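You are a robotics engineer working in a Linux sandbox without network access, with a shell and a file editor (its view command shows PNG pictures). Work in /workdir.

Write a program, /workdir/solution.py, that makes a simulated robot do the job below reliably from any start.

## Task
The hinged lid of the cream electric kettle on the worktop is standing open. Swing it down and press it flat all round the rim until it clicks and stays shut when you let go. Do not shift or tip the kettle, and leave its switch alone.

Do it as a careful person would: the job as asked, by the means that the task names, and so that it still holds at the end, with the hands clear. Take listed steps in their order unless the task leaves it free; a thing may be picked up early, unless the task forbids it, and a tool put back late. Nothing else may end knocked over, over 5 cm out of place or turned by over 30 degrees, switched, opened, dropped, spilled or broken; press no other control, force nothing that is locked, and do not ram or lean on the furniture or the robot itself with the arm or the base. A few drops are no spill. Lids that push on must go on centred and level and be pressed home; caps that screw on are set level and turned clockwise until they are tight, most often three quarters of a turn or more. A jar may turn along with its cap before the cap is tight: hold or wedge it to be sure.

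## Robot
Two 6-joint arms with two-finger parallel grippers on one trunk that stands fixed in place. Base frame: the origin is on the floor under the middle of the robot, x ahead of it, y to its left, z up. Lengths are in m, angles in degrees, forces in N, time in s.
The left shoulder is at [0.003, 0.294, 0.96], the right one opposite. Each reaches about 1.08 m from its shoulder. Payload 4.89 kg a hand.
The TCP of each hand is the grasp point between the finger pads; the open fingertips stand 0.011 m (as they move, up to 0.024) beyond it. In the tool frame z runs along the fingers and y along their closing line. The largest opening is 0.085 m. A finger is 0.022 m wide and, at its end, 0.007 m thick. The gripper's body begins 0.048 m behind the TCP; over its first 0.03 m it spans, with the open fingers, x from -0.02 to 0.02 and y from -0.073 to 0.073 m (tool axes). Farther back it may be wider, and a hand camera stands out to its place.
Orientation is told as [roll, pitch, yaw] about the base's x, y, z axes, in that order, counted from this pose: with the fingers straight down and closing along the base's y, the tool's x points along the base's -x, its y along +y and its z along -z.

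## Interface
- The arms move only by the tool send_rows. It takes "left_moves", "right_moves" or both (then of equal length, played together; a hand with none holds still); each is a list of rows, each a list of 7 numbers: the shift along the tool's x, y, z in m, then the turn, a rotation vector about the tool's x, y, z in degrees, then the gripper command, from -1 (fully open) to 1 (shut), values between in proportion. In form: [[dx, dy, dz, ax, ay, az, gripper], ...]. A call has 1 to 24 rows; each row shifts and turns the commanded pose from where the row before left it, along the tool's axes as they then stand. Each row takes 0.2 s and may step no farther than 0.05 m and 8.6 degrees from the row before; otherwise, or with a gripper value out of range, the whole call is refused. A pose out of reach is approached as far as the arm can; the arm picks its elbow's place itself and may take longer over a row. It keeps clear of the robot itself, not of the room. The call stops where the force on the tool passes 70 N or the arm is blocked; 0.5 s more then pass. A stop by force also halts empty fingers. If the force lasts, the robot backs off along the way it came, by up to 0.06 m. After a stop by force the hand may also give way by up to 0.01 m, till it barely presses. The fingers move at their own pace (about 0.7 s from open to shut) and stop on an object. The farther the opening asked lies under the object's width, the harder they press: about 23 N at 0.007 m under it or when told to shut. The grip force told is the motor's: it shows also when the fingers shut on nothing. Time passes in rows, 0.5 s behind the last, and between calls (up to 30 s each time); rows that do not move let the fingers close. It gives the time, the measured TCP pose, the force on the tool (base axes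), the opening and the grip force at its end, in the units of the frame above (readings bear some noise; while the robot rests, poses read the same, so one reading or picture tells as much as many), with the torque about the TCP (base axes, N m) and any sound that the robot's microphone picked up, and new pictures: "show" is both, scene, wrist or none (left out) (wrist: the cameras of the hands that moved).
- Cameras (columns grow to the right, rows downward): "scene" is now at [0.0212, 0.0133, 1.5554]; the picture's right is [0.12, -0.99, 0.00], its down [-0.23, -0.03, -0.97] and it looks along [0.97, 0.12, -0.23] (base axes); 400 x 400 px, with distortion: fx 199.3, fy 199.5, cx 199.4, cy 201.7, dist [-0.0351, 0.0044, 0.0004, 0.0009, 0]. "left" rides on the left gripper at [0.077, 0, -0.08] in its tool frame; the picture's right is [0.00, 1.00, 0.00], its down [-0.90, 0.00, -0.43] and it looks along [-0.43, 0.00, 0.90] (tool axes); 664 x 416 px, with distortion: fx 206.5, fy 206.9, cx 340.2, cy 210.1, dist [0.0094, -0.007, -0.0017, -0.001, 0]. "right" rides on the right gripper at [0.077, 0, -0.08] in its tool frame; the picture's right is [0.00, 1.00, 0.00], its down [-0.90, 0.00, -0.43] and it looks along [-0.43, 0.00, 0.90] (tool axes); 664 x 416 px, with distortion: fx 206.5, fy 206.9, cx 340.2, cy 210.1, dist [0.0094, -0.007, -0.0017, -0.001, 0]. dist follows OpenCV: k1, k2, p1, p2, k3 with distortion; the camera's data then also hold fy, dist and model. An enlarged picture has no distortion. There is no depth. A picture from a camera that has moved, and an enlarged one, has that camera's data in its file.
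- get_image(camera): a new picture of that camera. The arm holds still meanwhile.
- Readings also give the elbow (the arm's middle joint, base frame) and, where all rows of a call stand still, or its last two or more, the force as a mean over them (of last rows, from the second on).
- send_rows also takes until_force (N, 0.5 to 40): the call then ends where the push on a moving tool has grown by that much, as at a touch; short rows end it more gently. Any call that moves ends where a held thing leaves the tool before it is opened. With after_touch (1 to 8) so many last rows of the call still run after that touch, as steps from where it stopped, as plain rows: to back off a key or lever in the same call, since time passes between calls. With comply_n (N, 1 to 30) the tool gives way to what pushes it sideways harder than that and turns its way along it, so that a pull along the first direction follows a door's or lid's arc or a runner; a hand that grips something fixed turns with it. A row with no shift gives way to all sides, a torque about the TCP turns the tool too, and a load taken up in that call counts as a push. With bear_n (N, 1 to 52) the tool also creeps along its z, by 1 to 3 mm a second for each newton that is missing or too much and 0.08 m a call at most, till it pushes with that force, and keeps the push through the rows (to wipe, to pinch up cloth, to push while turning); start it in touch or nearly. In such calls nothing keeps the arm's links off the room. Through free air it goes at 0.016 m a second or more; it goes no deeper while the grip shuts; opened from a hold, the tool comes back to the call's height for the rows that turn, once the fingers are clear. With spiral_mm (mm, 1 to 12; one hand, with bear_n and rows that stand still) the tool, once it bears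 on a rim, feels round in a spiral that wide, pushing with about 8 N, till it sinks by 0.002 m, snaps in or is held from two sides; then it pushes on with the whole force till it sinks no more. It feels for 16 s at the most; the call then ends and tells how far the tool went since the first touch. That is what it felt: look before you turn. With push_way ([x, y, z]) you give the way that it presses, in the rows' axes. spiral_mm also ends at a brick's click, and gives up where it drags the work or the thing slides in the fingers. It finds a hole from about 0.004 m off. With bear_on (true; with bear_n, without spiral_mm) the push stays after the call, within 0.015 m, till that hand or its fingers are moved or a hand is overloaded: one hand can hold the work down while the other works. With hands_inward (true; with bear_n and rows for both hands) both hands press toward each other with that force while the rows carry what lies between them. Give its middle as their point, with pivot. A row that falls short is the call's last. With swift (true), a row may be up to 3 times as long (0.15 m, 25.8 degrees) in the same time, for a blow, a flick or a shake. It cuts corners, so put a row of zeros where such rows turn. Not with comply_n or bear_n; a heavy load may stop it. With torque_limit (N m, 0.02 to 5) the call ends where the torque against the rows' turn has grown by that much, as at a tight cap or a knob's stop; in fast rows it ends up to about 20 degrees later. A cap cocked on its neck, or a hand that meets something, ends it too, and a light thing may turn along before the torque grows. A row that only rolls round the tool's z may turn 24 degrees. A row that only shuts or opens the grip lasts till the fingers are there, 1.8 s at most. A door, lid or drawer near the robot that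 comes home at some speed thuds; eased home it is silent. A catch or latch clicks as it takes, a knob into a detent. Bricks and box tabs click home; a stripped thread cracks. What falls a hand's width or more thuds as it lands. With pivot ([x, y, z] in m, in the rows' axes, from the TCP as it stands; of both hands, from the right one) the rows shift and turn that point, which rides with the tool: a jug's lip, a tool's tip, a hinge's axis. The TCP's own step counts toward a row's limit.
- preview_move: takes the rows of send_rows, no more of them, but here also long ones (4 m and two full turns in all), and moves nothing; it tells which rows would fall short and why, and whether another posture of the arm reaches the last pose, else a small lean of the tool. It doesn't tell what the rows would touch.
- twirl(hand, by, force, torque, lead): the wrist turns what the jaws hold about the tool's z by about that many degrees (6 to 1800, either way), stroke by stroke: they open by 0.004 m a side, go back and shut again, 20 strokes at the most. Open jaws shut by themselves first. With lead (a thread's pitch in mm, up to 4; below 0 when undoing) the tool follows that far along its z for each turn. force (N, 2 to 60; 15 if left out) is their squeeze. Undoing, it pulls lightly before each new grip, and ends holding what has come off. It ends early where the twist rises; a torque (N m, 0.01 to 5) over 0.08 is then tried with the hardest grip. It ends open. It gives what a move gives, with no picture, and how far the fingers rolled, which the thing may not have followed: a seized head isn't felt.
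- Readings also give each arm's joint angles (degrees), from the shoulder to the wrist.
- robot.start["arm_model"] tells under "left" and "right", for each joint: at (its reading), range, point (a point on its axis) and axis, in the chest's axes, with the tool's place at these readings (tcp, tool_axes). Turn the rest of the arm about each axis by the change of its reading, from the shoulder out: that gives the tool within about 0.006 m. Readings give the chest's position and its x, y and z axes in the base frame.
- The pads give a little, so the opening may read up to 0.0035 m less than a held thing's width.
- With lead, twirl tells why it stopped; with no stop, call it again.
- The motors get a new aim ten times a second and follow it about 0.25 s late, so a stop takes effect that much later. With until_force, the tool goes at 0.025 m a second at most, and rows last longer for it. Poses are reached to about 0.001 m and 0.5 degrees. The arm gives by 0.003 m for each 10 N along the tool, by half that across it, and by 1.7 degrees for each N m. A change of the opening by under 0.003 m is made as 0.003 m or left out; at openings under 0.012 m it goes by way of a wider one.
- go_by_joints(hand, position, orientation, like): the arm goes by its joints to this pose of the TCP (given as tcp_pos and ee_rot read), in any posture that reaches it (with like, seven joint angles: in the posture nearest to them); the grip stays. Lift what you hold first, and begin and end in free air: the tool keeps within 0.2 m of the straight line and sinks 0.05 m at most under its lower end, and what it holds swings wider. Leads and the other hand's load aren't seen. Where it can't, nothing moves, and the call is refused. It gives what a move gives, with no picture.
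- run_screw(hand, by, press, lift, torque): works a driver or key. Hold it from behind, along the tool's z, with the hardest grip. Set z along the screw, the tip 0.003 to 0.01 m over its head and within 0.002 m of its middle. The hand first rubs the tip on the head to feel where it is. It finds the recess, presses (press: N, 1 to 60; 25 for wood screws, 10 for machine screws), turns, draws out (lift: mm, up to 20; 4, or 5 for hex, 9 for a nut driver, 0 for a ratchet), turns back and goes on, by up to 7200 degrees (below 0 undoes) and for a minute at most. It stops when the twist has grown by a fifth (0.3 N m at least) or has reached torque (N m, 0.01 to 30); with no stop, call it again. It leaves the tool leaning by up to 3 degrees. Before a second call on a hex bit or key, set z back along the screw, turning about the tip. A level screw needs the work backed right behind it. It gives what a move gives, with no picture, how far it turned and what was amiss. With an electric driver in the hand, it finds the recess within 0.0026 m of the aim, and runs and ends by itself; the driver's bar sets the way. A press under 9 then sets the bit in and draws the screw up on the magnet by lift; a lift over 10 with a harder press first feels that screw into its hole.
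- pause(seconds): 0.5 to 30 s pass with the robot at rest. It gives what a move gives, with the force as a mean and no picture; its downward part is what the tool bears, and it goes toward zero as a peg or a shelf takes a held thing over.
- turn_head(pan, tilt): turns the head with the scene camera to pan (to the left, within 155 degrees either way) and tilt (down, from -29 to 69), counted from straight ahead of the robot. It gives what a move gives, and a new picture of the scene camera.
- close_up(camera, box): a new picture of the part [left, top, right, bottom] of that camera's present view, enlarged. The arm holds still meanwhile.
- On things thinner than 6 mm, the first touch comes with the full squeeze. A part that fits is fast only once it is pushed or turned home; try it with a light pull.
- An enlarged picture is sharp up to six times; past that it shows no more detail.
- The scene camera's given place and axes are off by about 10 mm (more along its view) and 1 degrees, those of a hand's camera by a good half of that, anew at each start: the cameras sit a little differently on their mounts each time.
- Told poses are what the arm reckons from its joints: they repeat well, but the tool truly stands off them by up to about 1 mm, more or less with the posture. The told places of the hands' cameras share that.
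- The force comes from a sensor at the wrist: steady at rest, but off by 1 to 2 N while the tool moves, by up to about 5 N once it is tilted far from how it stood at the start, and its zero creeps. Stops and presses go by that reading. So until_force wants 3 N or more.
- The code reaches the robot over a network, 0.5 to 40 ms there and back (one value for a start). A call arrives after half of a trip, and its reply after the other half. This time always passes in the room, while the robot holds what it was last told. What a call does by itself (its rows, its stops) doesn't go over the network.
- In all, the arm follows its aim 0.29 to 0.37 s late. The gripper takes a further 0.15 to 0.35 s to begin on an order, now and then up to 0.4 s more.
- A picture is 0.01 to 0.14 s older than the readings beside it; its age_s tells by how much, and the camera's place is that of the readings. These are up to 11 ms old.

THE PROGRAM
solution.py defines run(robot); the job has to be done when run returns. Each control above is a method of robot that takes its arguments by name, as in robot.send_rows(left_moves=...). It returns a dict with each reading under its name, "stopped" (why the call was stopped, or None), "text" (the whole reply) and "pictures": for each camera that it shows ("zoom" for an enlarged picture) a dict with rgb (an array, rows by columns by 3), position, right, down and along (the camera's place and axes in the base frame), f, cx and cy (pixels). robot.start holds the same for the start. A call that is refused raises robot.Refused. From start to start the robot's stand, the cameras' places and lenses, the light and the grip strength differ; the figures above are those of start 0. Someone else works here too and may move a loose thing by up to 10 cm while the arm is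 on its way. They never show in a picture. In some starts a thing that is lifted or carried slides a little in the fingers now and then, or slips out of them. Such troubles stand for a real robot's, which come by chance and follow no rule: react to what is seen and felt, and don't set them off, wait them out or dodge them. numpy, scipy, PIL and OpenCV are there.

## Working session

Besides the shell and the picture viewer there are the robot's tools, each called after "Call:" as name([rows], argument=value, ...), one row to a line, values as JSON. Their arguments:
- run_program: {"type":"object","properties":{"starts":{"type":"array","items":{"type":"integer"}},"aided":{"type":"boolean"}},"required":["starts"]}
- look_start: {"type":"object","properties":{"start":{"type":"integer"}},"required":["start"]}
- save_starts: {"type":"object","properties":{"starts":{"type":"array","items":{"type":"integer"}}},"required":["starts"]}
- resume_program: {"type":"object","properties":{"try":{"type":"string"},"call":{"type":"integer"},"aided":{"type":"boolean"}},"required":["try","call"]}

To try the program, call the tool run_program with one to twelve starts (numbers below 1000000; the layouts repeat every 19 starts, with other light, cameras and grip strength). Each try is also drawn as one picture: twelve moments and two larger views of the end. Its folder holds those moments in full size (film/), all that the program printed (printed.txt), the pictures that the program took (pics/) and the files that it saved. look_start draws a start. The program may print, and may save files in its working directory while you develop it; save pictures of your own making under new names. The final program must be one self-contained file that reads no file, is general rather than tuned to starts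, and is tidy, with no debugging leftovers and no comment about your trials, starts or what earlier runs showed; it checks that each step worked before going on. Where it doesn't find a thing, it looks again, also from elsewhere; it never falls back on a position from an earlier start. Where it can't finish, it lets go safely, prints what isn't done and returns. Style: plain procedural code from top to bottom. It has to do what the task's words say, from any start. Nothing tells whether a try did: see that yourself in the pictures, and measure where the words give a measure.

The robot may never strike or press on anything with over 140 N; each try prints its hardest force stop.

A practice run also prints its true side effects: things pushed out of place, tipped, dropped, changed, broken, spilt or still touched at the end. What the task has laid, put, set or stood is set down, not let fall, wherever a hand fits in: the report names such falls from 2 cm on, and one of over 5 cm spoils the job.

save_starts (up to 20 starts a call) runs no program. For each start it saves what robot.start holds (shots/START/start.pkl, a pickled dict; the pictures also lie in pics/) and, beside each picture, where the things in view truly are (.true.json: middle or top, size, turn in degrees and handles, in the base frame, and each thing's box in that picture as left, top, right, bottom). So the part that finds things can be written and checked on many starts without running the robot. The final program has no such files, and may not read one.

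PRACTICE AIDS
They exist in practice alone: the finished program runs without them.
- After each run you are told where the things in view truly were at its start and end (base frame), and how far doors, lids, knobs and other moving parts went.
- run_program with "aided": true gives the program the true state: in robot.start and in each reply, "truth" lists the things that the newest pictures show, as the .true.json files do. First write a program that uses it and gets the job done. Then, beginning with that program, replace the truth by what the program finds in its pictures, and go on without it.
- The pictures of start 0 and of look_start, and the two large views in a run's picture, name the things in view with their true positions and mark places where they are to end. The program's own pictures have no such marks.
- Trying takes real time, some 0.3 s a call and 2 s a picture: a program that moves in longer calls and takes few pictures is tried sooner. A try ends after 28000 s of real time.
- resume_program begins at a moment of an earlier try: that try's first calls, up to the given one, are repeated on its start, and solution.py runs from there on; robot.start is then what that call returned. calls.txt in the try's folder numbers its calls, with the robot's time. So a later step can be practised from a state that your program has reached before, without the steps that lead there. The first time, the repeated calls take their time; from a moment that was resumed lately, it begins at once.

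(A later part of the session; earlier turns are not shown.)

```bash
cd /workdir && for k in 15 5 17; do echo == $k; grep -vE "lidsc|fit_bo" runs/012_start$k/log.txt | sed -E "s/J\[[^]]*\]//; s/\('lid', /(/; s/move //" | cut -c1-170 | sed -n 4,48p; done
```

```text
== 15
arrived t=8.7 [0.6807, 0.1745, 1.3078] F[-1.3, 1.6, -1.5] w0.0    [(82.0, [0.871, 0.004, 1.186]), ('', 0, [0.87, 0.026, 1.028])]
arrived t=11.1 [0.6532, -0.0128, 1.3062] F[-1.3, 0.4, -3.1] w0.0    [(82.0, [0.871, 0.004, 1.186]), ('', 0, [0.87, 0.026, 1.028])]
survey {'centre': [0.8879, 0.0566, 1.1284], 'spout': 88, 'tilt': 80, 'mount': [-0.0069, 0.0018, 0.0076]}
arrived t=13.7 [0.6669, 0.0273, 1.2106] F[-2.4, 1.6, -4.4] w0.0596    [(82.0, [0.871, 0.004, 1.186]), ('', 0, [0.87, 0.026, 1.028])]
arrived t=18.1 [0.7566, 0.0225, 1.2107] F[-2.3, 1.5, -4.4] w0.0596    [(82.0, [0.871, 0.004, 1.186]), ('', 0, [0.87, 0.026, 1.028])]
still_ True
arrived t=22.6 [0.8271, 0.0209, 1.2111] F[-2.3, 1.7, -4.3] w0.0596    [(82.0, [0.871, 0.004, 1.186]), ('', 0, [0.87, 0.026, 1.028])]
arrived t=24.3 [0.8269, 0.0204, 1.211] F[-2.5, 1.6, -4.4] w0.0195    [(76.8, [0.871, 0.01, 1.185]), ('', 0, [0.87, 0.026, 1.028])]
arrived t=28.2 [0.8285, 0.0698, 1.1705] F[-2.2, 1.6, -4.4] w0.0195    [(27.8, [0.871, 0.048, 1.156]), ('', 0, [0.87, 0.026, 1.028])]
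touched t=32.2 [0.8288, 0.0786, 1.1503] F[-2.3, 2.4, -3.1] w0.0195   stopped in row 17  [(13.1, [0.871, 0.053, 1.142]), ('', 0, [0.87, 0.026, 1.028])]
arrived t=33.1 [0.8287, 0.0777, 1.1523] F[-2.2, 1.5, -5.0] w0.0195    [(14.8, [0.871, 0.052, 1.143]), ('', 0, [0.87, 0.026, 1.028])]
arrived t=35.9 [0.7891, 0.0792, 1.1531] F[-2.3, 1.5, -4.6] w0.0195  click  [(-0.0, [0.871, 0.054, 1.129]), ('', 0, [0.87, 0.026, 1.028])]
arrived t=37.4 [0.709, 0.0824, 1.1528] F[-2.1, 1.6, -4.5] w0.0195    [(-0.0, [0.871, 0.054, 1.129]), ('', 0, [0.87, 0.026, 1.028])]
swing_ True
arrived t=41.1 [0.6892, 0.1705, 1.3069] F[-1.2, 1.3, -2.3] w0.0    [(-0.0, [0.871, 0.054, 1.129]), ('', 0, [0.87, 0.026, 1.028])]
arrived t=43.4 [0.654, -0.0129, 1.3066] F[-1.5, 0.1, -3.2] w0.0    [(-0.0, [0.871, 0.054, 1.129]), ('', 0, [0.87, 0.026, 1.028])]
survey {'centre': [0.8878, 0.0571, 1.1284], 'spout': 88, 'tilt': 0, 'mount': [-0.0075, 0.0019, 0.0074]}
arrived t=55.0 [0.8438, 0.088, 1.1981] F[-1.7, 1.1, -2.0] w0.0    [(-0.0, [0.871, 0.054, 1.129]), ('', 0, [0.87, 0.026, 1.028])]
still_ True
arrived t=56.9 [0.8431, 0.089, 1.1721] F[-1.2, 1.2, -2.0] w0.0    [(-0.0, [0.871, 0.054, 1.129]), ('', 0, [0.87, 0.026, 1.028])]
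touched t=60.0 [0.8425, 0.0897, 1.158] F[-3.6, 1.5, 0.2] w0.0   stopped in row 13  [(-0.0, [0.873, 0.052, 1.129]), ('', 0, [0.872, 0.024, 1.028])]
arrived t=61.8 [0.8433, 0.0888, 1.1968] F[-1.2, 1.0, -2.9] w0.0    [(-0.0, [0.873, 0.052, 1.129]), ('', 0, [0.872, 0.024, 1.028])]
arrived t=64.6 [0.8454, 0.0345, 1.1977] F[-1.4, 1.7, -2.4] w0.0    [(-0.0, [0.873, 0.052, 1.129]), ('', 0, [0.872, 0.024, 1.028])]
arrived t=66.4 [0.8454, 0.0341, 1.1725] F[-1.4, 1.5, -1.9] w0.0    [(-0.0, [0.873, 0.052, 1.129]), ('', 0, [0.872, 0.024, 1.028])]
touched t=69.5 [0.845, 0.0343, 1.1587] F[-1.0, 0.6, 0.0] w0.0   stopped in row 13  [(-0.0, [0.873, 0.052, 1.129]), ('', 0, [0.872, 0.024, 1.028])]
arrived t=71.3 [0.8455, 0.0344, 1.1974] F[-1.4, 1.4, -2.6] w0.0    [(-0.0, [0.873, 0.052, 1.129]), ('', 0, [0.872, 0.024, 1.028])]
arrived t=74.4 [0.907, 0.0316, 1.1993] F[-1.5, 1.4, -2.2] w0.0    [(-0.0, [0.873, 0.052, 1.129]), ('', 0, [0.872, 0.024, 1.028])]
arrived t=76.2 [0.9071, 0.0321, 1.1729] F[-1.3, 1.3, -2.1] w0.0    [(-0.0, [0.873, 0.052, 1.129]), ('', 0, [0.872, 0.024, 1.028])]
touched t=79.6 [0.9072, 0.0326, 1.1566] F[-0.8, 1.3, -0.5] w0.0   stopped in row 14  [(-0.0, [0.873, 0.052, 1.129]), ('', 0, [0.872, 0.024, 1.028])]
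arrived t=81.3 [0.908, 0.0325, 1.1957] F[-1.5, 1.3, -2.8] w0.0    [(-0.0, [0.873, 0.052, 1.129]), ('', 0, [0.872, 0.024, 1.028])]
arrived t=84.2 [0.9127, 0.0859, 1.1969] F[-1.2, 1.0, -2.2] w0.0    [(-0.0, [0.873, 0.052, 1.129]), ('', 0, [0.872, 0.024, 1.028])]
arrived t=86.0 [0.9134, 0.086, 1.171] F[-1.4, 1.5, -2.1] w0.0    [(-0.0, [0.873, 0.052, 1.129]), ('', 0, [0.872, 0.024, 1.028])]
touched t=89.3 [0.9129, 0.0863, 1.156] F[-1.6, 1.1, -0.5] w0.0   stopped in row 14  [(-0.0, [0.873, 0.052, 1.129]), ('', 0, [0.872, 0.024, 1.028])]
arrived t=91.1 [0.9135, 0.0861, 1.1954] F[-1.5, 1.0, -3.0] w0.0    [(-0.0, [0.873, 0.052, 1.129]), ('', 0, [0.872, 0.024, 1.028])]
arrived t=93.0 [0.8152, 0.126, 1.2251] F[-1.4, 1.6, -2.5] w0.0    [(-0.0, [0.873, 0.052, 1.129]), ('', 0, [0.872, 0.024, 1.028])]
press_ True
arrived t=94.5 [0.6902, 0.1725, 1.3059] F[-1.2, 1.6, -1.8] w0.0    [(-0.0, [0.873, 0.052, 1.129]), ('', 0, [0.872, 0.024, 1.028])]
arrived t=96.9 [0.6544, -0.0147, 1.3078] F[-0.8, 0.4, -3.6] w0.0    [(-0.0, [0.873, 0.052, 1.129]), ('', 0, [0.872, 0.024, 1.028])]
survey {'centre': [0.891, 0.0555, 1.1284], 'spout': 88, 'tilt': 0, 'mount': [-0.0077, 0.0017, 0.0069]}
arrived t=100.1 [0.4405, 0.2999, 1.3305] F[-0.7, 0.3, -1.4] w0.0853    [(-0.0, [0.873, 0.052, 1.129])]
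== 5
arrived t=8.8 [0.6951, 0.1779, 1.2938] F[-1.7, 1.4, -1.6] w0.0    [(82.0, [0.871, 0.004, 1.186]), ('', 0, [0.87, 0.026, 1.028])]
arrived t=10.9 [0.6544, -0.0083, 1.3048] F[-1.5, 2.4, -1.0] w0.0    [(82.0, [0.871, 0.004, 1.186]), ('', 0, [0.87, 0.026, 1.028])]
survey {'centre': [0.8557, 0.0578, 1.1259], 'spout': 88, 'tilt': 80, 'mount': [-0.0032, 0.0017, 0.0069]}
arrived t=13.4 [0.6349, 0.0281, 1.2081] F[-2.0, 3.8, -1.2] w0.0608    [(82.0, [0.871, 0.004, 1.186]), ('', 0, [0.87, 0.026, 1.028])]
arrived t=17.7 [0.7251, 0.0242, 1.2071] F[-2.0, 4.0, -1.4] w0.0608    [(82.0, [0.871, 0.004, 1.186]), ('', 0, [0.87, 0.026, 1.028])]
still_ True
arrived t=22.0 [0.7951, 0.0221, 1.2088] F[-2.0, 3.9, -1.6] w0.0608    [(82.0, [0.871, 0.004, 1.186]), ('', 0, [0.87, 0.026, 1.028])]
arrived t=23.4 [0.795, 0.0222, 1.2088] F[-2.3, 4.2, -1.3] w0.0208    [(77.8, [0.871, 0.009, 1.185]), ('', 0, [0.87, 0.026, 1.028])]
arrived t=27.3 [0.7964, 0.0702, 1.1687] F[-1.9, 3.4, -1.4] w0.0208    [(24.9, [0.871, 0.049, 1.153]), ('', 0, [0.87, 0.026, 1.028])]
touched t=31.7 [0.7956, 0.0806, 1.144] F[-2.4, 5.2, 0.6] w0.0204   stopped in row 19  [(6.8, [0.871, 0.054, 1.136]), ('', 0, [0.87, 0.026, 1.028])]
arrived t=32.6 [0.7958, 0.0804, 1.1457] F[-1.8, 3.8, -2.3] w0.0208    [(7.5, [0.871, 0.054, 1.136]), ('', 0, [0.87, 0.026, 1.028])]
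arrived t=35.2 [0.7559, 0.0816, 1.1466] F[-1.6, 4.0, -1.7] w0.0208  click  [(-0.0, [0.871, 0.054, 1.129]), ('', 0, [0.87, 0.026, 1.028])]
arrived t=36.9 [0.6764, 0.0843, 1.1469] F[-1.1, 3.7, -1.6] w0.0208    [(-0.0, [0.871, 0.054, 1.129]), ('', 0, [0.87, 0.026, 1.028])]
swing_ True
arrived t=40.5 [0.6567, 0.1726, 1.3032] F[-1.0, 0.9, -2.1] w0.0    [(-0.0, [0.871, 0.054, 1.129]), ('', 0, [0.87, 0.026, 1.028])]
arrived t=42.7 [0.655, -0.0075, 1.3037] F[-1.9, 2.8, -1.5] w0.0    [(-0.0, [0.871, 0.054, 1.129]), ('', 0, [0.87, 0.026, 1.028])]
survey {'centre': [0.8561, 0.0579, 1.1258], 'spout': 88, 'tilt': 0, 'mount': [-0.0028, 0.0015, 0.0063]}
arrived t=52.3 [0.8115, 0.0888, 1.1946] F[-1.8, 1.6, -1.1] w0.0    [(-0.0, [0.871, 0.054, 1.129]), ('', 0, [0.87, 0.026, 1.028])]
still_ True
arrived t=54.1 [0.8122, 0.0889, 1.1702] F[-1.2, 1.6, -1.0] w0.0    [(-0.0, [0.871, 0.054, 1.129]), ('', 0, [0.87, 0.026, 1.028])]
touched t=57.1 [0.8122, 0.0889, 1.1571] F[-2.2, 1.1, -0.1] w0.0   stopped in row 12  [(-0.0, [0.871, 0.054, 1.129]), ('', 0, [0.87, 0.026, 1.028])]
arrived t=58.7 [0.8123, 0.0893, 1.1968] F[-1.5, 1.8, -2.2] w0.0    [(-0.0, [0.871, 0.054, 1.129]), ('', 0, [0.87, 0.026, 1.028])]
arrived t=61.5 [0.8135, 0.035, 1.1966] F[-1.5, 2.1, -1.7] w0.0    [(-0.0, [0.871, 0.054, 1.129]), ('', 0, [0.87, 0.026, 1.028])]
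arrived t=63.2 [0.8138, 0.0351, 1.1718] F[-1.5, 1.2, -1.3] w0.0    [(-0.0, [0.871, 0.054, 1.129]), ('', 0, [0.87, 0.026, 1.028])]
touched t=66.3 [0.8139, 0.0347, 1.1571] F[-1.2, 1.3, 0.2] w0.0   stopped in row 13  [(-0.0, [0.871, 0.054, 1.129]), ('', 0, [0.87, 0.026, 1.028])]
arrived t=68.0 [0.8142, 0.0348, 1.1965] F[-1.6, 1.6, -2.4] w0.0    [(-0.0, [0.871, 0.054, 1.129]), ('', 0, [0.87, 0.026, 1.028])]
arrived t=71.1 [0.8761, 0.0324, 1.1973] F[-1.8, 1.5, -1.9] w0.0    [(-0.0, [0.871, 0.054, 1.129]), ('', 0, [0.87, 0.026, 1.028])]
arrived t=72.8 [0.8758, 0.0336, 1.1705] F[-1.2, 1.8, -0.8] w0.0    [(-0.0, [0.871, 0.054, 1.129]), ('', 0, [0.87, 0.026, 1.028])]
touched t=75.6 [0.8753, 0.0338, 1.1601] F[-0.5, 1.4, 0.0] w0.0   stopped in row 11  [(-0.0, [0.871, 0.054, 1.129]), ('', 0, [0.87, 0.026, 1.028])]
arrived t=77.3 [0.8754, 0.0334, 1.1993] F[-1.6, 1.7, -2.4] w0.0    [(-0.0, [0.871, 0.054, 1.129]), ('', 0, [0.87, 0.026, 1.028])]
arrived t=80.1 [0.8822, 0.0859, 1.2009] F[-1.6, 1.5, -1.4] w0.0    [(-0.0, [0.871, 0.054, 1.129]), ('', 0, [0.87, 0.026, 1.028])]
arrived t=81.8 [0.882, 0.0866, 1.1735] F[-1.3, 1.7, -1.1] w0.0    [(-0.0, [0.871, 0.054, 1.129]), ('', 0, [0.87, 0.026, 1.028])]
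touched t=84.1 [0.8821, 0.087, 1.1659] F[-0.3, 2.1, -1.8] w0.0   stopped in row 9 ( [(-0.0, [0.87, 0.054, 1.129]), ('', 0, [0.869, 0.026, 1.028])]
arrived t=85.8 [0.8819, 0.0866, 1.2061] F[-1.1, 1.4, -2.5] w0.0    [(-0.0, [0.87, 0.054, 1.129]), ('', 0, [0.869, 0.026, 1.028])]
arrived t=87.6 [0.7832, 0.1263, 1.2364] F[-0.9, 1.2, -2.0] w0.0    [(-0.0, [0.87, 0.054, 1.129]), ('', 0, [0.869, 0.026, 1.028])]
press_ False
arrived t=89.1 [0.6582, 0.1727, 1.304] F[-1.1, 1.3, -2.2] w0.0    [(-0.0, [0.87, 0.054, 1.129]), ('', 0, [0.869, 0.026, 1.028])]
arrived t=91.3 [0.6526, -0.009, 1.304] F[-1.8, 2.9, -1.1] w0.0    [(-0.0, [0.87, 0.054, 1.129]), ('', 0, [0.869, 0.026, 1.028])]
survey {'centre': [0.8545, 0.0576, 1.1258], 'spout': 88, 'tilt': 0, 'mount': [-0.0034, 0.0016, 0.0066]}
arrived t=100.9 [0.8102, 0.0902, 1.1949] F[-2.0, 1.2, -1.3] w0.0    [(-0.0, [0.87, 0.054, 1.129]), ('', 0, [0.869, 0.026, 1.028])]
still_ True
arrived t=102.6 [0.8098, 0.0886, 1.1703] F[-1.3, 2.2, -2.0] w0.0    [(-0.0, [0.87, 0.054, 1.129]), ('', 0, [0.869, 0.026, 1.028])]
touched t=106.2 [0.8094, 0.0889, 1.1565] F[-2.1, 1.1, 1.2] w0.0   stopped in row 15  [(-0.0, [0.87, 0.054, 1.129]), ('', 0, [0.869, 0.026, 1.028])]
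arrived t=107.8 [0.8107, 0.0883, 1.1958] F[-2.2, 1.5, -1.9] w0.0    [(-0.0, [0.87, 0.054, 1.129]), ('', 0, [0.869, 0.026, 1.028])]
arrived t=110.6 [0.8123, 0.0347, 1.1958] F[-1.5, 1.9, -2.0] w0.0    [(-0.0, [0.87, 0.054, 1.129]), ('', 0, [0.869, 0.026, 1.028])]
== 17
arrived t=8.9 [0.7018, 0.1578, 1.3104] F[0.9, -0.8, 0.4] w0.0    [(82.0, [0.871, 0.004, 1.186]), ('', 0, [0.87, 0.026, 1.028])]
arrived t=11.1 [0.6636, 0.002, 1.3078] F[2.5, -0.5, -0.8] w0.0    [(82.0, [0.871, 0.004, 1.186]), ('', 0, [0.87, 0.026, 1.028])]
survey {'centre': [0.8605, 0.0643, 1.1422], 'spout': 90, 'tilt': 82, 'mount': [0.0115, 0.0023, 0.0086]}
arrived t=13.7 [0.6409, 0.0237, 1.2249] F[2.7, -0.8, -0.2] w0.06    [(82.0, [0.871, 0.004, 1.186]), ('', 0, [0.87, 0.026, 1.028])]
arrived t=18.0 [0.7308, 0.0238, 1.2256] F[1.9, -0.5, -0.8] w0.06    [(82.0, [0.871, 0.004, 1.186]), ('', 0, [0.87, 0.026, 1.028])]
still_ True
arrived t=22.3 [0.8011, 0.0238, 1.2253] F[1.9, -0.8, -1.7] w0.06    [(82.0, [0.871, 0.004, 1.186]), ('', 0, [0.87, 0.026, 1.028])]
arrived t=23.8 [0.8011, 0.0238, 1.2253] F[1.8, -1.0, -1.7] w0.0201    [(78.2, [0.871, 0.008, 1.186]), ('', 0, [0.87, 0.026, 1.028])]
arrived t=28.0 [0.8002, 0.0758, 1.1847] F[-0.3, 2.1, 0.8] w0.0201    [(29.1, [0.871, 0.045, 1.157]), ('', 0, [0.87, 0.025, 1.028])]
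arrived t=33.5 [0.8005, 0.0864, 1.1474] F[-0.6, 1.9, -0.8] w0.0201    [(4.4, [0.872, 0.048, 1.135]), ('', 1, [0.871, 0.023, 1.029])]
arrived t=34.4 [0.8004, 0.0863, 1.1494] F[-0.4, 2.5, -1.0] w0.0201    [(5.9, [0.872, 0.048, 1.136]), ('', 1, [0.871, 0.023, 1.029])]
arrived t=37.1 [0.7611, 0.0851, 1.1505] F[2.9, -0.7, -0.5] w0.0201  click  [(-0.0, [0.869, 0.052, 1.129]), ('', 0, [0.869, 0.024, 1.028])]
arrived t=38.6 [0.6809, 0.0856, 1.1509] F[3.4, -0.7, -0.3] w0.0201    [(-0.0, [0.869, 0.052, 1.129]), ('', 0, [0.869, 0.024, 1.028])]
swing_ True
arrived t=42.5 [0.6617, 0.18, 1.3191] F[1.9, -0.7, -0.2] w0.0    [(-0.0, [0.869, 0.052, 1.129]), ('', 0, [0.869, 0.024, 1.028])]
arrived t=44.7 [0.6614, 0.0007, 1.3083] F[1.6, -0.3, -0.9] w0.0    [(-0.0, [0.869, 0.052, 1.129]), ('', 0, [0.869, 0.024, 1.028])]
survey {'centre': [0.8594, 0.0632, 1.1427], 'spout': 90, 'tilt': 0, 'mount': [0.0105, 0.002, 0.0078]}
arrived t=53.9 [0.8134, 0.0922, 1.2126] F[1.5, -0.5, 0.5] w0.0    [(-0.0, [0.869, 0.052, 1.129]), ('', 0, [0.869, 0.024, 1.028])]
still_ True
arrived t=55.7 [0.8143, 0.0934, 1.186] F[1.3, -0.4, 0.5] w0.0    [(-0.0, [0.869, 0.052, 1.129]), ('', 0, [0.869, 0.024, 1.028])]
touched t=60.5 [0.8145, 0.0937, 1.1561] F[2.2, -0.1, 1.1] w0.0   stopped in row 21  [(-0.0, [0.869, 0.052, 1.129]), ('', 0, [0.869, 0.024, 1.028])]
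arrived t=62.1 [0.8151, 0.0929, 1.1954] F[1.4, 0.5, -0.7] w0.0    [(-0.0, [0.869, 0.052, 1.129]), ('', 0, [0.869, 0.024, 1.028])]
arrived t=65.0 [0.8171, 0.0389, 1.1962] F[1.6, 0.3, -0.3] w0.0    [(-0.0, [0.869, 0.052, 1.129]), ('', 0, [0.869, 0.024, 1.028])]
arrived t=66.7 [0.8183, 0.0389, 1.1706] F[1.7, 0.3, -0.1] w0.0    [(-0.0, [0.869, 0.052, 1.129]), ('', 0, [0.869, 0.024, 1.028])]
touched t=69.8 [0.8182, 0.0398, 1.1568] F[2.1, -0.1, 2.4] w0.0   stopped in row 12  [(-0.0, [0.869, 0.052, 1.129]), ('', 0, [0.869, 0.024, 1.028])]
arrived t=71.5 [0.8183, 0.0394, 1.1966] F[1.6, 0.2, -1.0] w0.0    [(-0.0, [0.869, 0.052, 1.129]), ('', 0, [0.869, 0.024, 1.028])]
arrived t=74.6 [0.8802, 0.0391, 1.1967] F[1.1, -0.3, 0.6] w0.0    [(-0.0, [0.869, 0.052, 1.129]), ('', 0, [0.869, 0.024, 1.028])]
arrived t=76.3 [0.8798, 0.0391, 1.1707] F[1.8, 0.5, 0.5] w0.0    [(-0.0, [0.869, 0.052, 1.129]), ('', 0, [0.869, 0.024, 1.028])]
touched t=79.3 [0.8797, 0.0393, 1.1592] F[2.1, 0.2, 2.4] w0.0   stopped in row 12  [(-0.0, [0.869, 0.052, 1.129]), ('', 0, [0.869, 0.024, 1.028])]
arrived t=81.0 [0.88, 0.0392, 1.1984] F[1.3, -0.2, -0.6] w0.0    [(-0.0, [0.869, 0.052, 1.129]), ('', 0, [0.869, 0.024, 1.028])]
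arrived t=83.9 [0.8835, 0.0929, 1.1995] F[1.2, -0.1, -0.1] w0.0    [(-0.0, [0.869, 0.052, 1.129]), ('', 0, [0.869, 0.024, 1.028])]
arrived t=85.6 [0.8835, 0.093, 1.174] F[1.5, -0.3, 0.5] w0.0    [(-0.0, [0.869, 0.052, 1.129]), ('', 0, [0.869, 0.024, 1.028])]
touched t=89.0 [0.8838, 0.0931, 1.1568] F[2.3, -0.1, 1.9] w0.0   stopped in row 15  [(-0.0, [0.869, 0.052, 1.129]), ('', 0, [0.869, 0.024, 1.028])]
arrived t=90.7 [0.8843, 0.0921, 1.1963] F[1.3, -0.5, 0.1] w0.0    [(-0.0, [0.869, 0.052, 1.129]), ('', 0, [0.869, 0.024, 1.028])]
arrived t=92.6 [0.7842, 0.1284, 1.2261] F[1.8, -0.8, -0.4] w0.0    [(-0.0, [0.869, 0.052, 1.129]), ('', 0, [0.869, 0.024, 1.028])]
press_ True
arrived t=94.3 [0.6606, 0.1772, 1.3205] F[1.4, -0.3, 0.8] w0.0    [(-0.0, [0.869, 0.052, 1.129]), ('', 0, [0.869, 0.024, 1.028])]
arrived t=96.6 [0.6604, 0.0004, 1.3082] F[1.3, -0.6, -1.5] w0.0    [(-0.0, [0.869, 0.052, 1.129]), ('', 0, [0.869, 0.024, 1.028])]
survey {'centre': [0.859, 0.0627, 1.143], 'spout': 90, 'tilt': 0, 'mount': [0.0109, 0.0019, 0.008]}
arrived t=99.7 [0.4399, 0.2998, 1.3311] F[0.9, -0.1, -0.7] w0.0852    [(-0.0, [0.869, 0.052, 1.129])]
```

```bash
cd /workdir && for d in runs/011_* runs/012_*; do echo -n "$d "; grep -oE "\('', [0-9.-]+, \[[^]]*\]" $d/log.txt | sort | uniq -c | tr '\n' ' '; echo; done; grep -h "lidsc" runs/012_*/log.txt | grep "shut -1" 
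```

```text
runs/011_start0      32 ('', 0, [0.92, 0.026, 1.028] 
runs/011_start1      38 ('', 0, [0.82, 0.026, 1.028] 
runs/011_start10       8 ('', 0, [0.87, 0.026, 1.028] 
runs/011_start11      32 ('', 0, [0.87, 0.026, 1.028] 
runs/011_start2       8 ('', 0, [0.87, 0.026, 1.028]      30 ('', 0, [0.87, 0.027, 1.028] 
runs/011_start3      39 ('', 0, [0.92, 0.026, 1.028] 
runs/011_start4      43 ('', 0, [0.82, 0.026, 1.028] 
runs/011_start5      36 ('', 0, [0.87, 0.026, 1.028] 
runs/011_start6      37 ('', 0, [0.92, 0.026, 1.028] 
runs/011_start7      34 ('', 0, [0.82, 0.026, 1.028] 
runs/011_start8      32 ('', 0, [0.87, 0.026, 1.028] 
runs/011_start9      32 ('', 0, [0.87, 0.026, 1.028] 
runs/012_start1      32 ('', 0, [0.82, 0.026, 1.028] 
runs/012_start12      32 ('', 0, [0.87, 0.026, 1.028] 
runs/012_start15      15 ('', 0, [0.87, 0.026, 1.028]      17 ('', 0, [0.872, 0.024, 1.028] 
runs/012_start16      32 ('', 0, [0.87, 0.026, 1.028] 
runs/012_start17      23 ('', 0, [0.869, 0.024, 1.028]       1 ('', 0, [0.87, 0.025, 1.028]       6 ('', 0, [0.87, 0.026, 1.028]       2 ('', 1, [0.871, 0.023, 1.029] 
runs/012_start2      12 ('', 0, [0.87, 0.026, 1.028]      20 ('', 0, [0.87, 0.027, 1.028] 
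runs/012_start3      32 ('', 0, [0.92, 0.026, 1.028] 
runs/012_start5       5 ('', 0, [0.868, 0.025, 1.028]      19 ('', 0, [0.869, 0.026, 1.028]      27 ('', 0, [0.87, 0.026, 1.028] 
lidsc best [88 80] 1.05 | shut -1.00 mid -1.00 open 1.05
lidsc best [88 82] 0.94 | shut -1.00 mid -1.00 open 0.94
lidsc best [88 82] 1.02 | shut -1.00 mid -1.00 open 1.02
lidsc best [88 82] 0.96 | shut -1.00 mid -1.00 open 0.96
lidsc best [88 82] 0.96 | shut -1.00 mid -1.00 open 0.96
lidsc best [88 80] 1.02 | shut -1.00 mid -1.00 open 1.02
lidsc best [84 84] 0.87 | shut -1.00 mid -1.00 open 0.87
lidsc best [88 82] 0.91 | shut -1.00 mid -1.00 open 0.91
```

```bash
cd /workdir && cp main.py solution.py && python -m pyflakes solution.py 2>/dev/null; awk 'length>115' solution.py; grep -nE "open\(|pickle|truth|debug" solution.py; sed -n 335,420p solution.py
```

```text
        arc = [carry_pose(kettle, tilt) for tilt in np.linspace(min(first, 27), 2, 24)]
        move(robot, state, hand, arc, narrow, until_force=4)
        shift(robot, state, hand, 0.003 * UP, narrow)
    backward = -tool_pose(state, hand)[1][:, 2]
    shift(robot, state, hand, 0.04 * backward, opening, 0.004)
    shift(robot, state, hand, 0.08 * backward, opening)
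    return going


def press_round(robot, state, hand, kettle, force):
    """Press straight down at spots round the rim, clear of the knob; True if all lie level."""
    spoutward = level(kettle["spout"])
    near = nearward(kettle) * level(kettle["spout"] + 90)
    heading = -near - 0.36 * spoutward
    axes = tool_axes(0, PITCH, np.degrees(np.arctan2(heading[1], heading[0])))
    lowest_edge = TIP * axes[:, 2] + 0.011 * axes[:, 0]
    on_lid = kettle["centre"] + (HINGE_UP + LID_EDGE) * UP - lowest_edge
    hover = 0.04
    heights = []
    for a, b in PRESS_AT:
        spot = on_lid + a * spoutward + b * near
        if move(robot, state, hand, [(spot + hover * UP, axes)], step=0.01, until_force=6) != "arrived":
            break
        if not heights and not still_there(robot, state, hand, kettle):
            break
        move(robot, state, hand, [(spot + 0.014 * UP, axes)], step=0.006, until_force=6)
        if shift(robot, state, hand, -0.047 * UP, step=0.002, until_force=force) == "touched":
            on_lid[2] = tool_pose(state, hand)[0][2]
            heights.append(on_lid[2])
        shift(robot, state, hand, (on_lid[2] + hover - tool_pose(state, hand)[0][2]) * UP, step=0.01)
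    shift(robot, state, hand, -0.1 * heading + 0.03 * UP)
    return len(heights) == len(PRESS_AT) and np.ptp(heights) < 0.004


# ---------------------------------------------------------------- the job

def shut_lid(robot, state):
    """Work till a fresh look shows the pressed lid shut. Returns what isn't done, or None."""
    for hand in SIDE:
        park(robot, state, hand)
    kettle = search(robot)
    if kettle is None:
        return "no kettle with an open lid was found"
    hand = state["hand"] = "left" if level(kettle["spout"])[1] > 0 else "right"

    undone, presses, flat = "the lid is still open", 0, False
    for _ in range(10):
        seen = survey(robot, state, hand, kettle)
        if seen is None:
            park(robot, state, hand)
            kettle = search(robot, kettle["spout"])
            if kettle is None:
                return "the kettle was lost from sight; " + undone
            continue
        kettle = seen
        if kettle["tilt"] > AJAR_TILT:
            undone, flat, state["clicked"] = "the lid is still open", False, False
            swing_down(robot, state, hand, kettle)
            continue
        if kettle["tilt"] > SHUT_TILT or not flat:
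            undone = "the lid is down, but not pressed flat all round"
        elif not state["clicked"]:
            undone = "the lid lies flat, but no click was heard"
        else:
            return None
        if presses == len(PRESS_FORCES):
            break
        flat = press_round(robot, state, hand, kettle, PRESS_FORCES[presses])
        presses += 1
    return undone


def run(robot):
    state = {"reply": robot.start, "hand": None, "clicked": False, "doubted": None}
    try:
        undone = shut_lid(robot, state)
    except robot.Refused as refusal:
        undone = f"the lid is not known to be shut, as a call was refused ({refusal})"
        if state["hand"]:
            shift(robot, state, state["hand"], -0.1 * tool_pose(state, state["hand"])[1][:, 2], 0.03)
    if state["hand"]:
        park(robot, state, state["hand"])
    print("Not done: " + undone if undone else "The lid is shut, has clicked and stays down.")
```

Call:
run_program(starts=[101,222,343,464,585,706,827,948,1069,1190,1311,1432])

```text
start 101: the program ran to its end; ended at 94 s after 52 calls; force stops 0; side effects: none; picture: runs/013_start101/film.png
truly, at the start (base frame, m): kettle lid middle [0.921, 0.004, 1.186], turned to 82.0 degrees (shut 0.0, open 82.0)
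truly, at the end (base frame, m): kettle lid middle [0.92, 0.054, 1.129], turned to -0.0 degrees (shut 0.0, open 82.0)
truly, parts that move: kettle lid turns from 0 (shut) to 82 (open) degrees: 82 at the start, -0 to 82 on the way, -0 at the end; kettle switch turns from 0 (shut) to 14 (open) degrees: 0 at the start, 0 to 0 on the way, 0 at the end
The lid is shut, has clicked and stays down.

start 222: the program ran to its end; ended at 96 s after 52 calls; force stops 0; side effects: none; picture: runs/013_start222/film.png
truly, at the start (base frame, m): kettle lid middle [0.871, 0.005, 1.186], turned to 82.0 degrees (shut 0.0, open 82.0)
truly, at the end (base frame, m): kettle lid middle [0.87, 0.055, 1.129], turned to -0.0 degrees (shut 0.0, open 82.0)
truly, parts that move: kettle lid turns from 0 (shut) to 82 (open) degrees: 82 at the start, -0 to 82 on the way, -0 at the end; kettle switch turns from 0 (shut) to 14 (open) degrees: 0 at the start, 0 to 0 on the way, 0 at the end
The lid is shut, has clicked and stays down.

start 343: the program ran to its end; ended at 95 s after 52 calls; force stops 0; side effects: none; picture: runs/013_start343/film.png
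truly, at the start (base frame, m): kettle lid middle [0.821, 0.005, 1.186], turned to 82.0 degrees (shut 0.0, open 82.0)
truly, at the end (base frame, m): kettle lid middle [0.82, 0.055, 1.129], turned to -0.0 degrees (shut 0.0, open 82.0)
truly, parts that move: kettle lid turns from 0 (shut) to 82 (open) degrees: 82 at the start, -0 to 82 on the way, -0 at the end; kettle switch turns from 0 (shut) to 14 (open) degrees: 0 at the start, 0 to 0 on the way, 0 at the end
The lid is shut, has clicked and stays down.

start 464: the program ran to its end; ended at 93 s after 52 calls; force stops 0; side effects: none; picture: runs/013_start464/film.png
truly, at the start (base frame, m): kettle lid middle [0.871, 0.004, 1.186], turned to 82.0 degrees (shut 0.0, open 82.0)
truly, at the end (base frame, m): kettle lid middle [0.87, 0.054, 1.129], turned to -0.0 degrees (shut 0.0, open 82.0)
truly, parts that move: kettle lid turns from 0 (shut) to 82 (open) degrees: 82 at the start, -0 to 82 on the way, -0 at the end; kettle switch turns from 0 (shut) to 14 (open) degrees: 0 at the start, 0 to 0 on the way, 0 at the end
The lid is shut, has clicked and stays down.

start 585: the program ran to its end; ended at 97 s after 52 calls; force stops 0; side effects: none; picture: runs/013_start585/film.png
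truly, at the start (base frame, m): kettle lid middle [0.871, 0.004, 1.186], turned to 82.0 degrees (shut 0.0, open 82.0)
truly, at the end (base frame, m): kettle lid middle [0.87, 0.054, 1.129], turned to -0.0 degrees (shut 0.0, open 82.0)
truly, parts that move: kettle lid turns from 0 (shut) to 82 (open) degrees: 82 at the start, -0 to 82 on the way, -0 at the end; kettle switch turns from 0 (shut) to 14 (open) degrees: 0 at the start, 0 to 0 on the way, 0 at the end
The lid is shut, has clicked and stays down.

start 706: the program ran to its end; ended at 96 s after 52 calls; force stops 0; side effects: none; picture: runs/013_start706/film.png
truly, at the start (base frame, m): kettle lid middle [0.921, 0.004, 1.186], turned to 82.0 degrees (shut 0.0, open 82.0)
truly, at the end (base frame, m): kettle lid middle [0.92, 0.054, 1.129], turned to -0.0 degrees (shut 0.0, open 82.0)
truly, parts that move: kettle lid turns from 0 (shut) to 82 (open) degrees: 82 at the start, -0 to 82 on the way, -0 at the end; kettle switch turns from 0 (shut) to 14 (open) degrees: 0 at the start, 0 to 0 on the way, 0 at the end
The lid is shut, has clicked and stays down.

start 827: the program ran to its end; ended at 96 s after 52 calls; force stops 0; side effects: none; picture: runs/013_start827/film.png
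truly, at the start (base frame, m): kettle lid middle [0.871, 0.004, 1.186], turned to 82.0 degrees (shut 0.0, open 82.0)
truly, at the end (base frame, m): kettle lid middle [0.87, 0.054, 1.129], turned to -0.0 degrees (shut 0.0, open 82.0)
truly, parts that move: kettle lid turns from 0 (shut) to 82 (open) degrees: 82 at the start, -0 to 82 on the way, -0 at the end; kettle switch turns from 0 (shut) to 14 (open) degrees: 0 at the start, 0 to 0 on the way, 0 at the end
The lid is shut, has clicked and stays down.

start 948: the program ran to its end; ended at 97 s after 52 calls; force stops 0; side effects: none; picture: runs/013_start948/film.png
truly, at the start (base frame, m): kettle lid middle [0.871, 0.004, 1.186], turned to 82.0 degrees (shut 0.0, open 82.0)
truly, at the end (base frame, m): kettle lid middle [0.87, 0.054, 1.129], turned to -0.0 degrees (shut 0.0, open 82.0)
truly, parts that move: kettle lid turns from 0 (shut) to 82 (open) degrees: 82 at the start, -0 to 82 on the way, -0 at the end; kettle switch turns from 0 (shut) to 14 (open) degrees: 0 at the start, 0 to 0 on the way, 0 at the end
The lid is shut, has clicked and stays down.

start 1069: the program ran to its end; ended at 95 s after 52 calls; force stops 0; side effects: none; picture: runs/013_start1069/film.png
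truly, at the start (base frame, m): kettle lid middle [0.871, 0.004, 1.186], turned to 82.0 degrees (shut 0.0, open 82.0)
truly, at the end (base frame, m): kettle lid middle [0.87, 0.054, 1.129], turned to -0.0 degrees (shut 0.0, open 82.0)
truly, parts that move: kettle lid turns from 0 (shut) to 82 (open) degrees: 82 at the start, -0 to 82 on the way, -0 at the end; kettle switch turns from 0 (shut) to 14 (open) degrees: 0 at the start, 0 to 0 on the way, 0 at the end
The lid is shut, has clicked and stays down.

start 1190: the program ran to its end; ended at 96 s after 52 calls; force stops 0; side effects: none; picture: runs/013_start1190/film.png
truly, at the start (base frame, m): kettle lid middle [0.871, 0.004, 1.186], turned to 82.0 degrees (shut 0.0, open 82.0)
truly, at the end (base frame, m): kettle lid middle [0.87, 0.054, 1.129], turned to -0.0 degrees (shut 0.0, open 82.0)
truly, parts that move: kettle lid turns from 0 (shut) to 82 (open) degrees: 82 at the start, -0 to 82 on the way, -0 at the end; kettle switch turns from 0 (shut) to 14 (open) degrees: 0 at the start, 0 to 0 on the way, 0 at the end
The lid is shut, has clicked and stays down.

start 1311: the program ran to its end; ended at 96 s after 52 calls; force stops 0; side effects: none; picture: runs/013_start1311/film.png
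truly, at the start (base frame, m): kettle lid middle [0.921, 0.005, 1.186], turned to 82.0 degrees (shut 0.0, open 82.0)
truly, at the end (base frame, m): kettle lid middle [0.92, 0.055, 1.129], turned to -0.0 degrees (shut 0.0, open 82.0)
truly, parts that move: kettle lid turns from 0 (shut) to 82 (open) degrees: 82 at the start, -0 to 82 on the way, -0 at the end; kettle switch turns from 0 (shut) to 14 (open) degrees: 0 at the start, 0 to 0 on the way, 0 at the end
The lid is shut, has clicked and stays down.

start 1432: the program ran to its end; ended at 94 s after 52 calls; force stops 0; side effects: none; picture: runs/013_start1432/film.png
truly, at the start (base frame, m): kettle lid middle [0.821, 0.004, 1.186], turned to 82.0 degrees (shut 0.0, open 82.0)
truly, at the end (base frame, m): kettle lid middle [0.82, 0.054, 1.129], turned to -0.0 degrees (shut 0.0, open 82.0)
truly, parts that move: kettle lid turns from 0 (shut) to 82 (open) degrees: 82 at the start, -0 to 82 on the way, -0 at the end; kettle switch turns from 0 (shut) to 14 (open) degrees: 0 at the start, 0 to 0 on the way, 0 at the end
The lid is shut, has clicked and stays down.
```

View /workdir/runs/013_start1311/film.png

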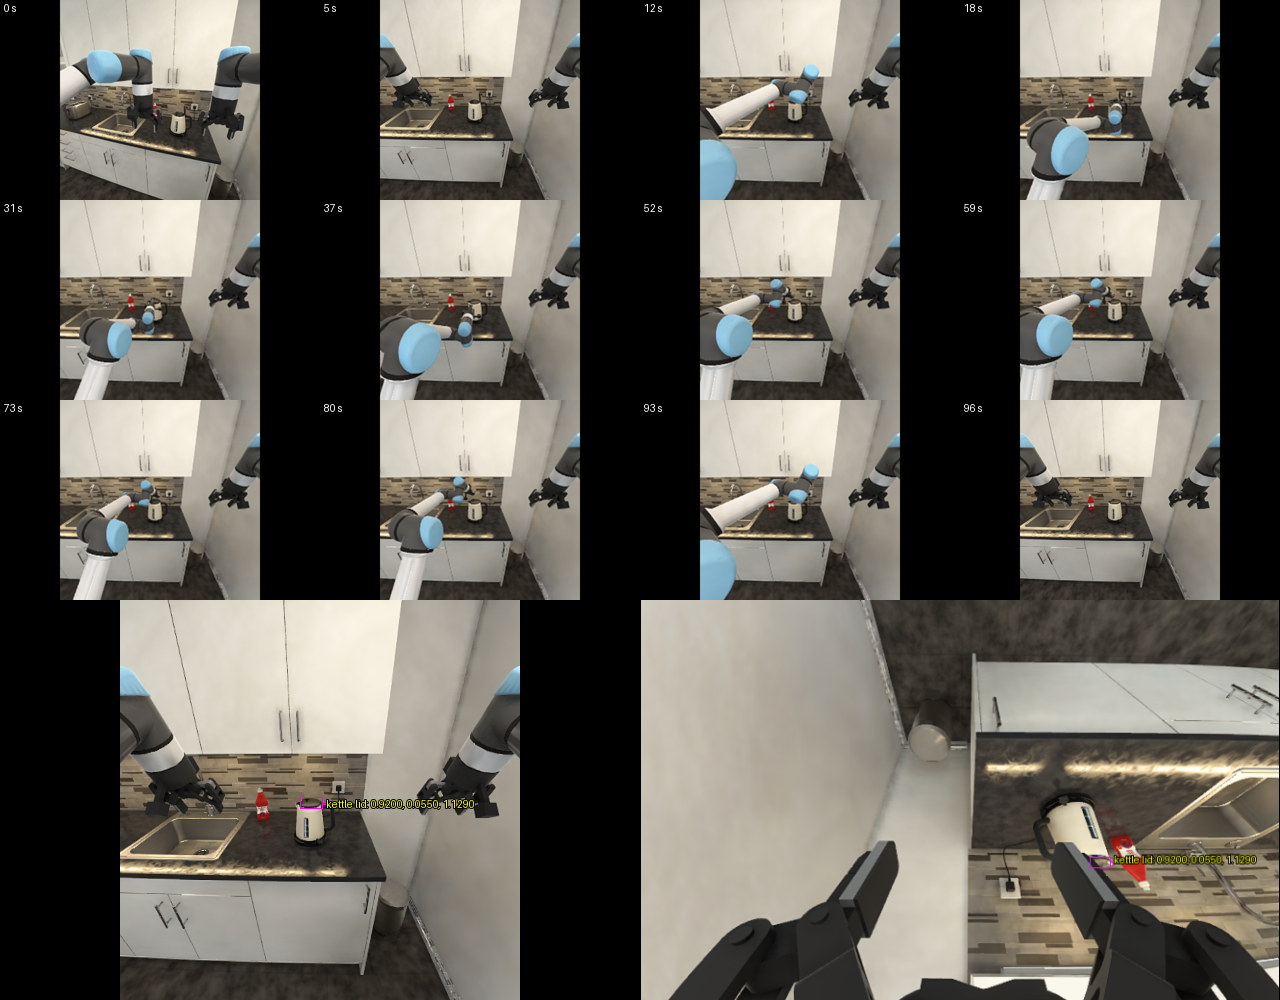

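Call:
run_program(starts=[20011,31337,47123,58002,69777,70415,88881,99173,123456,234567,345678,456789])

```text
start 20011: the program ran to its end; ended at 93 s after 52 calls; force stops 0; side effects: none; picture: runs/014_start20011/film.png
truly, at the start (base frame, m): kettle lid middle [0.821, 0.004, 1.186], turned to 82.0 degrees (shut 0.0, open 82.0)
truly, at the end (base frame, m): kettle lid middle [0.82, 0.054, 1.129], turned to -0.0 degrees (shut 0.0, open 82.0)
truly, parts that move: kettle lid turns from 0 (shut) to 82 (open) degrees: 82 at the start, -0 to 82 on the way, -0 at the end; kettle switch turns from 0 (shut) to 14 (open) degrees: 0 at the start, 0 to 0 on the way, 0 at the end
The lid is shut, has clicked and stays down.

start 31337: the program ran to its end; ended at 97 s after 52 calls; force stops 0; side effects: none; picture: runs/014_start31337/film.png
truly, at the start (base frame, m): kettle lid middle [0.921, 0.004, 1.186], turned to 82.0 degrees (shut 0.0, open 82.0)
truly, at the end (base frame, m): kettle lid middle [0.92, 0.054, 1.129], turned to -0.0 degrees (shut 0.0, open 82.0)
truly, parts that move: kettle lid turns from 0 (shut) to 82 (open) degrees: 82 at the start, -0 to 82 on the way, -0 at the end; kettle switch turns from 0 (shut) to 14 (open) degrees: 0 at the start, 0 to 0 on the way, 0 at the end
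The lid is shut, has clicked and stays down.

start 47123: the program ran to its end; ended at 95 s after 52 calls; force stops 0; side effects: none; picture: runs/014_start47123/film.png
truly, at the start (base frame, m): kettle lid middle [0.921, 0.005, 1.186], turned to 82.0 degrees (shut 0.0, open 82.0)
truly, at the end (base frame, m): kettle lid middle [0.92, 0.055, 1.129], turned to -0.0 degrees (shut 0.0, open 82.0)
truly, parts that move: kettle lid turns from 0 (shut) to 82 (open) degrees: 82 at the start, -0 to 82 on the way, -0 at the end; kettle switch turns from 0 (shut) to 14 (open) degrees: 0 at the start, 0 to 0 on the way, 0 at the end
The lid is shut, has clicked and stays down.

start 58002: the program ran to its end; ended at 95 s after 52 calls; force stops 0; side effects: none; picture: runs/014_start58002/film.png
truly, at the start (base frame, m): kettle lid middle [0.871, 0.004, 1.186], turned to 82.0 degrees (shut 0.0, open 82.0)
truly, at the end (base frame, m): kettle lid middle [0.87, 0.054, 1.129], turned to -0.0 degrees (shut 0.0, open 82.0)
truly, parts that move: kettle lid turns from 0 (shut) to 82 (open) degrees: 82 at the start, -0 to 82 on the way, -0 at the end; kettle switch turns from 0 (shut) to 14 (open) degrees: 0 at the start, 0 to 0 on the way, 0 at the end
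The lid is shut, has clicked and stays down.

start 69777: the program ran to its end; ended at 97 s after 52 calls; force stops 0; side effects: none; picture: runs/014_start69777/film.png
truly, at the start (base frame, m): kettle lid middle [0.871, 0.004, 1.186], turned to 82.0 degrees (shut 0.0, open 82.0)
truly, at the end (base frame, m): kettle lid middle [0.87, 0.054, 1.129], turned to -0.0 degrees (shut 0.0, open 82.0)
truly, parts that move: kettle lid turns from 0 (shut) to 82 (open) degrees: 82 at the start, -0 to 82 on the way, -0 at the end; kettle switch turns from 0 (shut) to 14 (open) degrees: 0 at the start, 0 to 0 on the way, 0 at the end
The lid is shut, has clicked and stays down.

start 70415: the program ran to its end; ended at 93 s after 52 calls; force stops 0; side effects: none; picture: runs/014_start70415/film.png
truly, at the start (base frame, m): kettle lid middle [0.821, 0.004, 1.186], turned to 82.0 degrees (shut 0.0, open 82.0)
truly, at the end (base frame, m): kettle lid middle [0.82, 0.054, 1.129], turned to -0.0 degrees (shut 0.0, open 82.0)
truly, parts that move: kettle lid turns from 0 (shut) to 82 (open) degrees: 82 at the start, -0 to 82 on the way, -0 at the end; kettle switch turns from 0 (shut) to 14 (open) degrees: 0 at the start, 0 to 0 on the way, 0 at the end
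The lid is shut, has clicked and stays down.

start 88881: the program ran to its end; ended at 96 s after 52 calls; force stops 0; side effects: none; picture: runs/014_start88881/film.png
truly, at the start (base frame, m): kettle lid middle [0.871, 0.005, 1.186], turned to 82.0 degrees (shut 0.0, open 82.0)
truly, at the end (base frame, m): kettle lid middle [0.87, 0.055, 1.129], turned to -0.0 degrees (shut 0.0, open 82.0)
truly, parts that move: kettle lid turns from 0 (shut) to 82 (open) degrees: 82 at the start, -0 to 82 on the way, -0 at the end; kettle switch turns from 0 (shut) to 14 (open) degrees: 0 at the start, 0 to 0 on the way, 0 at the end
The lid is shut, has clicked and stays down.

start 99173: the program ran to its end; ended at 92 s after 52 calls; force stops 0; side effects: none; picture: runs/014_start99173/film.png
truly, at the start (base frame, m): kettle lid middle [0.871, 0.005, 1.186], turned to 82.0 degrees (shut 0.0, open 82.0)
truly, at the end (base frame, m): kettle lid middle [0.87, 0.055, 1.129], turned to -0.0 degrees (shut 0.0, open 82.0)
truly, parts that move: kettle lid turns from 0 (shut) to 82 (open) degrees: 82 at the start, -0 to 82 on the way, -0 at the end; kettle switch turns from 0 (shut) to 14 (open) degrees: 0 at the start, 0 to 0 on the way, 0 at the end
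The lid is shut, has clicked and stays down.

start 123456: the program ran to its end; ended at 92 s after 52 calls; force stops 0; side effects: none; picture: runs/014_start123456/film.png
truly, at the start (base frame, m): kettle lid middle [0.871, 0.005, 1.186], turned to 82.0 degrees (shut 0.0, open 82.0)
truly, at the end (base frame, m): kettle lid middle [0.87, 0.055, 1.129], turned to -0.0 degrees (shut 0.0, open 82.0)
truly, parts that move: kettle lid turns from 0 (shut) to 82 (open) degrees: 82 at the start, -0 to 82 on the way, -0 at the end; kettle switch turns from 0 (shut) to 14 (open) degrees: 0 at the start, 0 to 0 on the way, 0 at the end
The lid is shut, has clicked and stays down.

start 234567: the program ran to its end; ended at 95 s after 52 calls; force stops 0; side effects: none; picture: runs/014_start234567/film.png
truly, at the start (base frame, m): kettle lid middle [0.871, 0.004, 1.186], turned to 82.0 degrees (shut 0.0, open 82.0)
truly, at the end (base frame, m): kettle lid middle [0.87, 0.054, 1.129], turned to -0.0 degrees (shut 0.0, open 82.0)
truly, parts that move: kettle lid turns from 0 (shut) to 82 (open) degrees: 82 at the start, -0 to 82 on the way, -0 at the end; kettle switch turns from 0 (shut) to 14 (open) degrees: 0 at the start, 0 to 0 on the way, 0 at the end
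The lid is shut, has clicked and stays down.

start 345678: the program ran to its end; ended at 92 s after 52 calls; force stops 0; side effects: none; picture: runs/014_start345678/film.png
truly, at the start (base frame, m): kettle lid middle [0.871, 0.004, 1.186], turned to 82.0 degrees (shut 0.0, open 82.0)
truly, at the end (base frame, m): kettle lid middle [0.87, 0.054, 1.129], turned to -0.0 degrees (shut 0.0, open 82.0)
truly, parts that move: kettle lid turns from 0 (shut) to 82 (open) degrees: 82 at the start, -0 to 82 on the way, -0 at the end; kettle switch turns from 0 (shut) to 14 (open) degrees: 0 at the start, 0 to 0 on the way, 0 at the end
The lid is shut, has clicked and stays down.

start 456789: the program ran to its end; ended at 97 s after 52 calls; force stops 0; side effects: none; picture: runs/014_start456789/film.png
truly, at the start (base frame, m): kettle lid middle [0.871, 0.004, 1.186], turned to 82.0 degrees (shut 0.0, open 82.0)
truly, at the end (base frame, m): kettle lid middle [0.87, 0.054, 1.129], turned to -0.0 degrees (shut 0.0, open 82.0)
truly, parts that move: kettle lid turns from 0 (shut) to 82 (open) degrees: 82 at the start, -0 to 82 on the way, -0 at the end; kettle switch turns from 0 (shut) to 14 (open) degrees: 0 at the start, 0 to 0 on the way, 0 at the end
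The lid is shut, has clicked and stays down.
```

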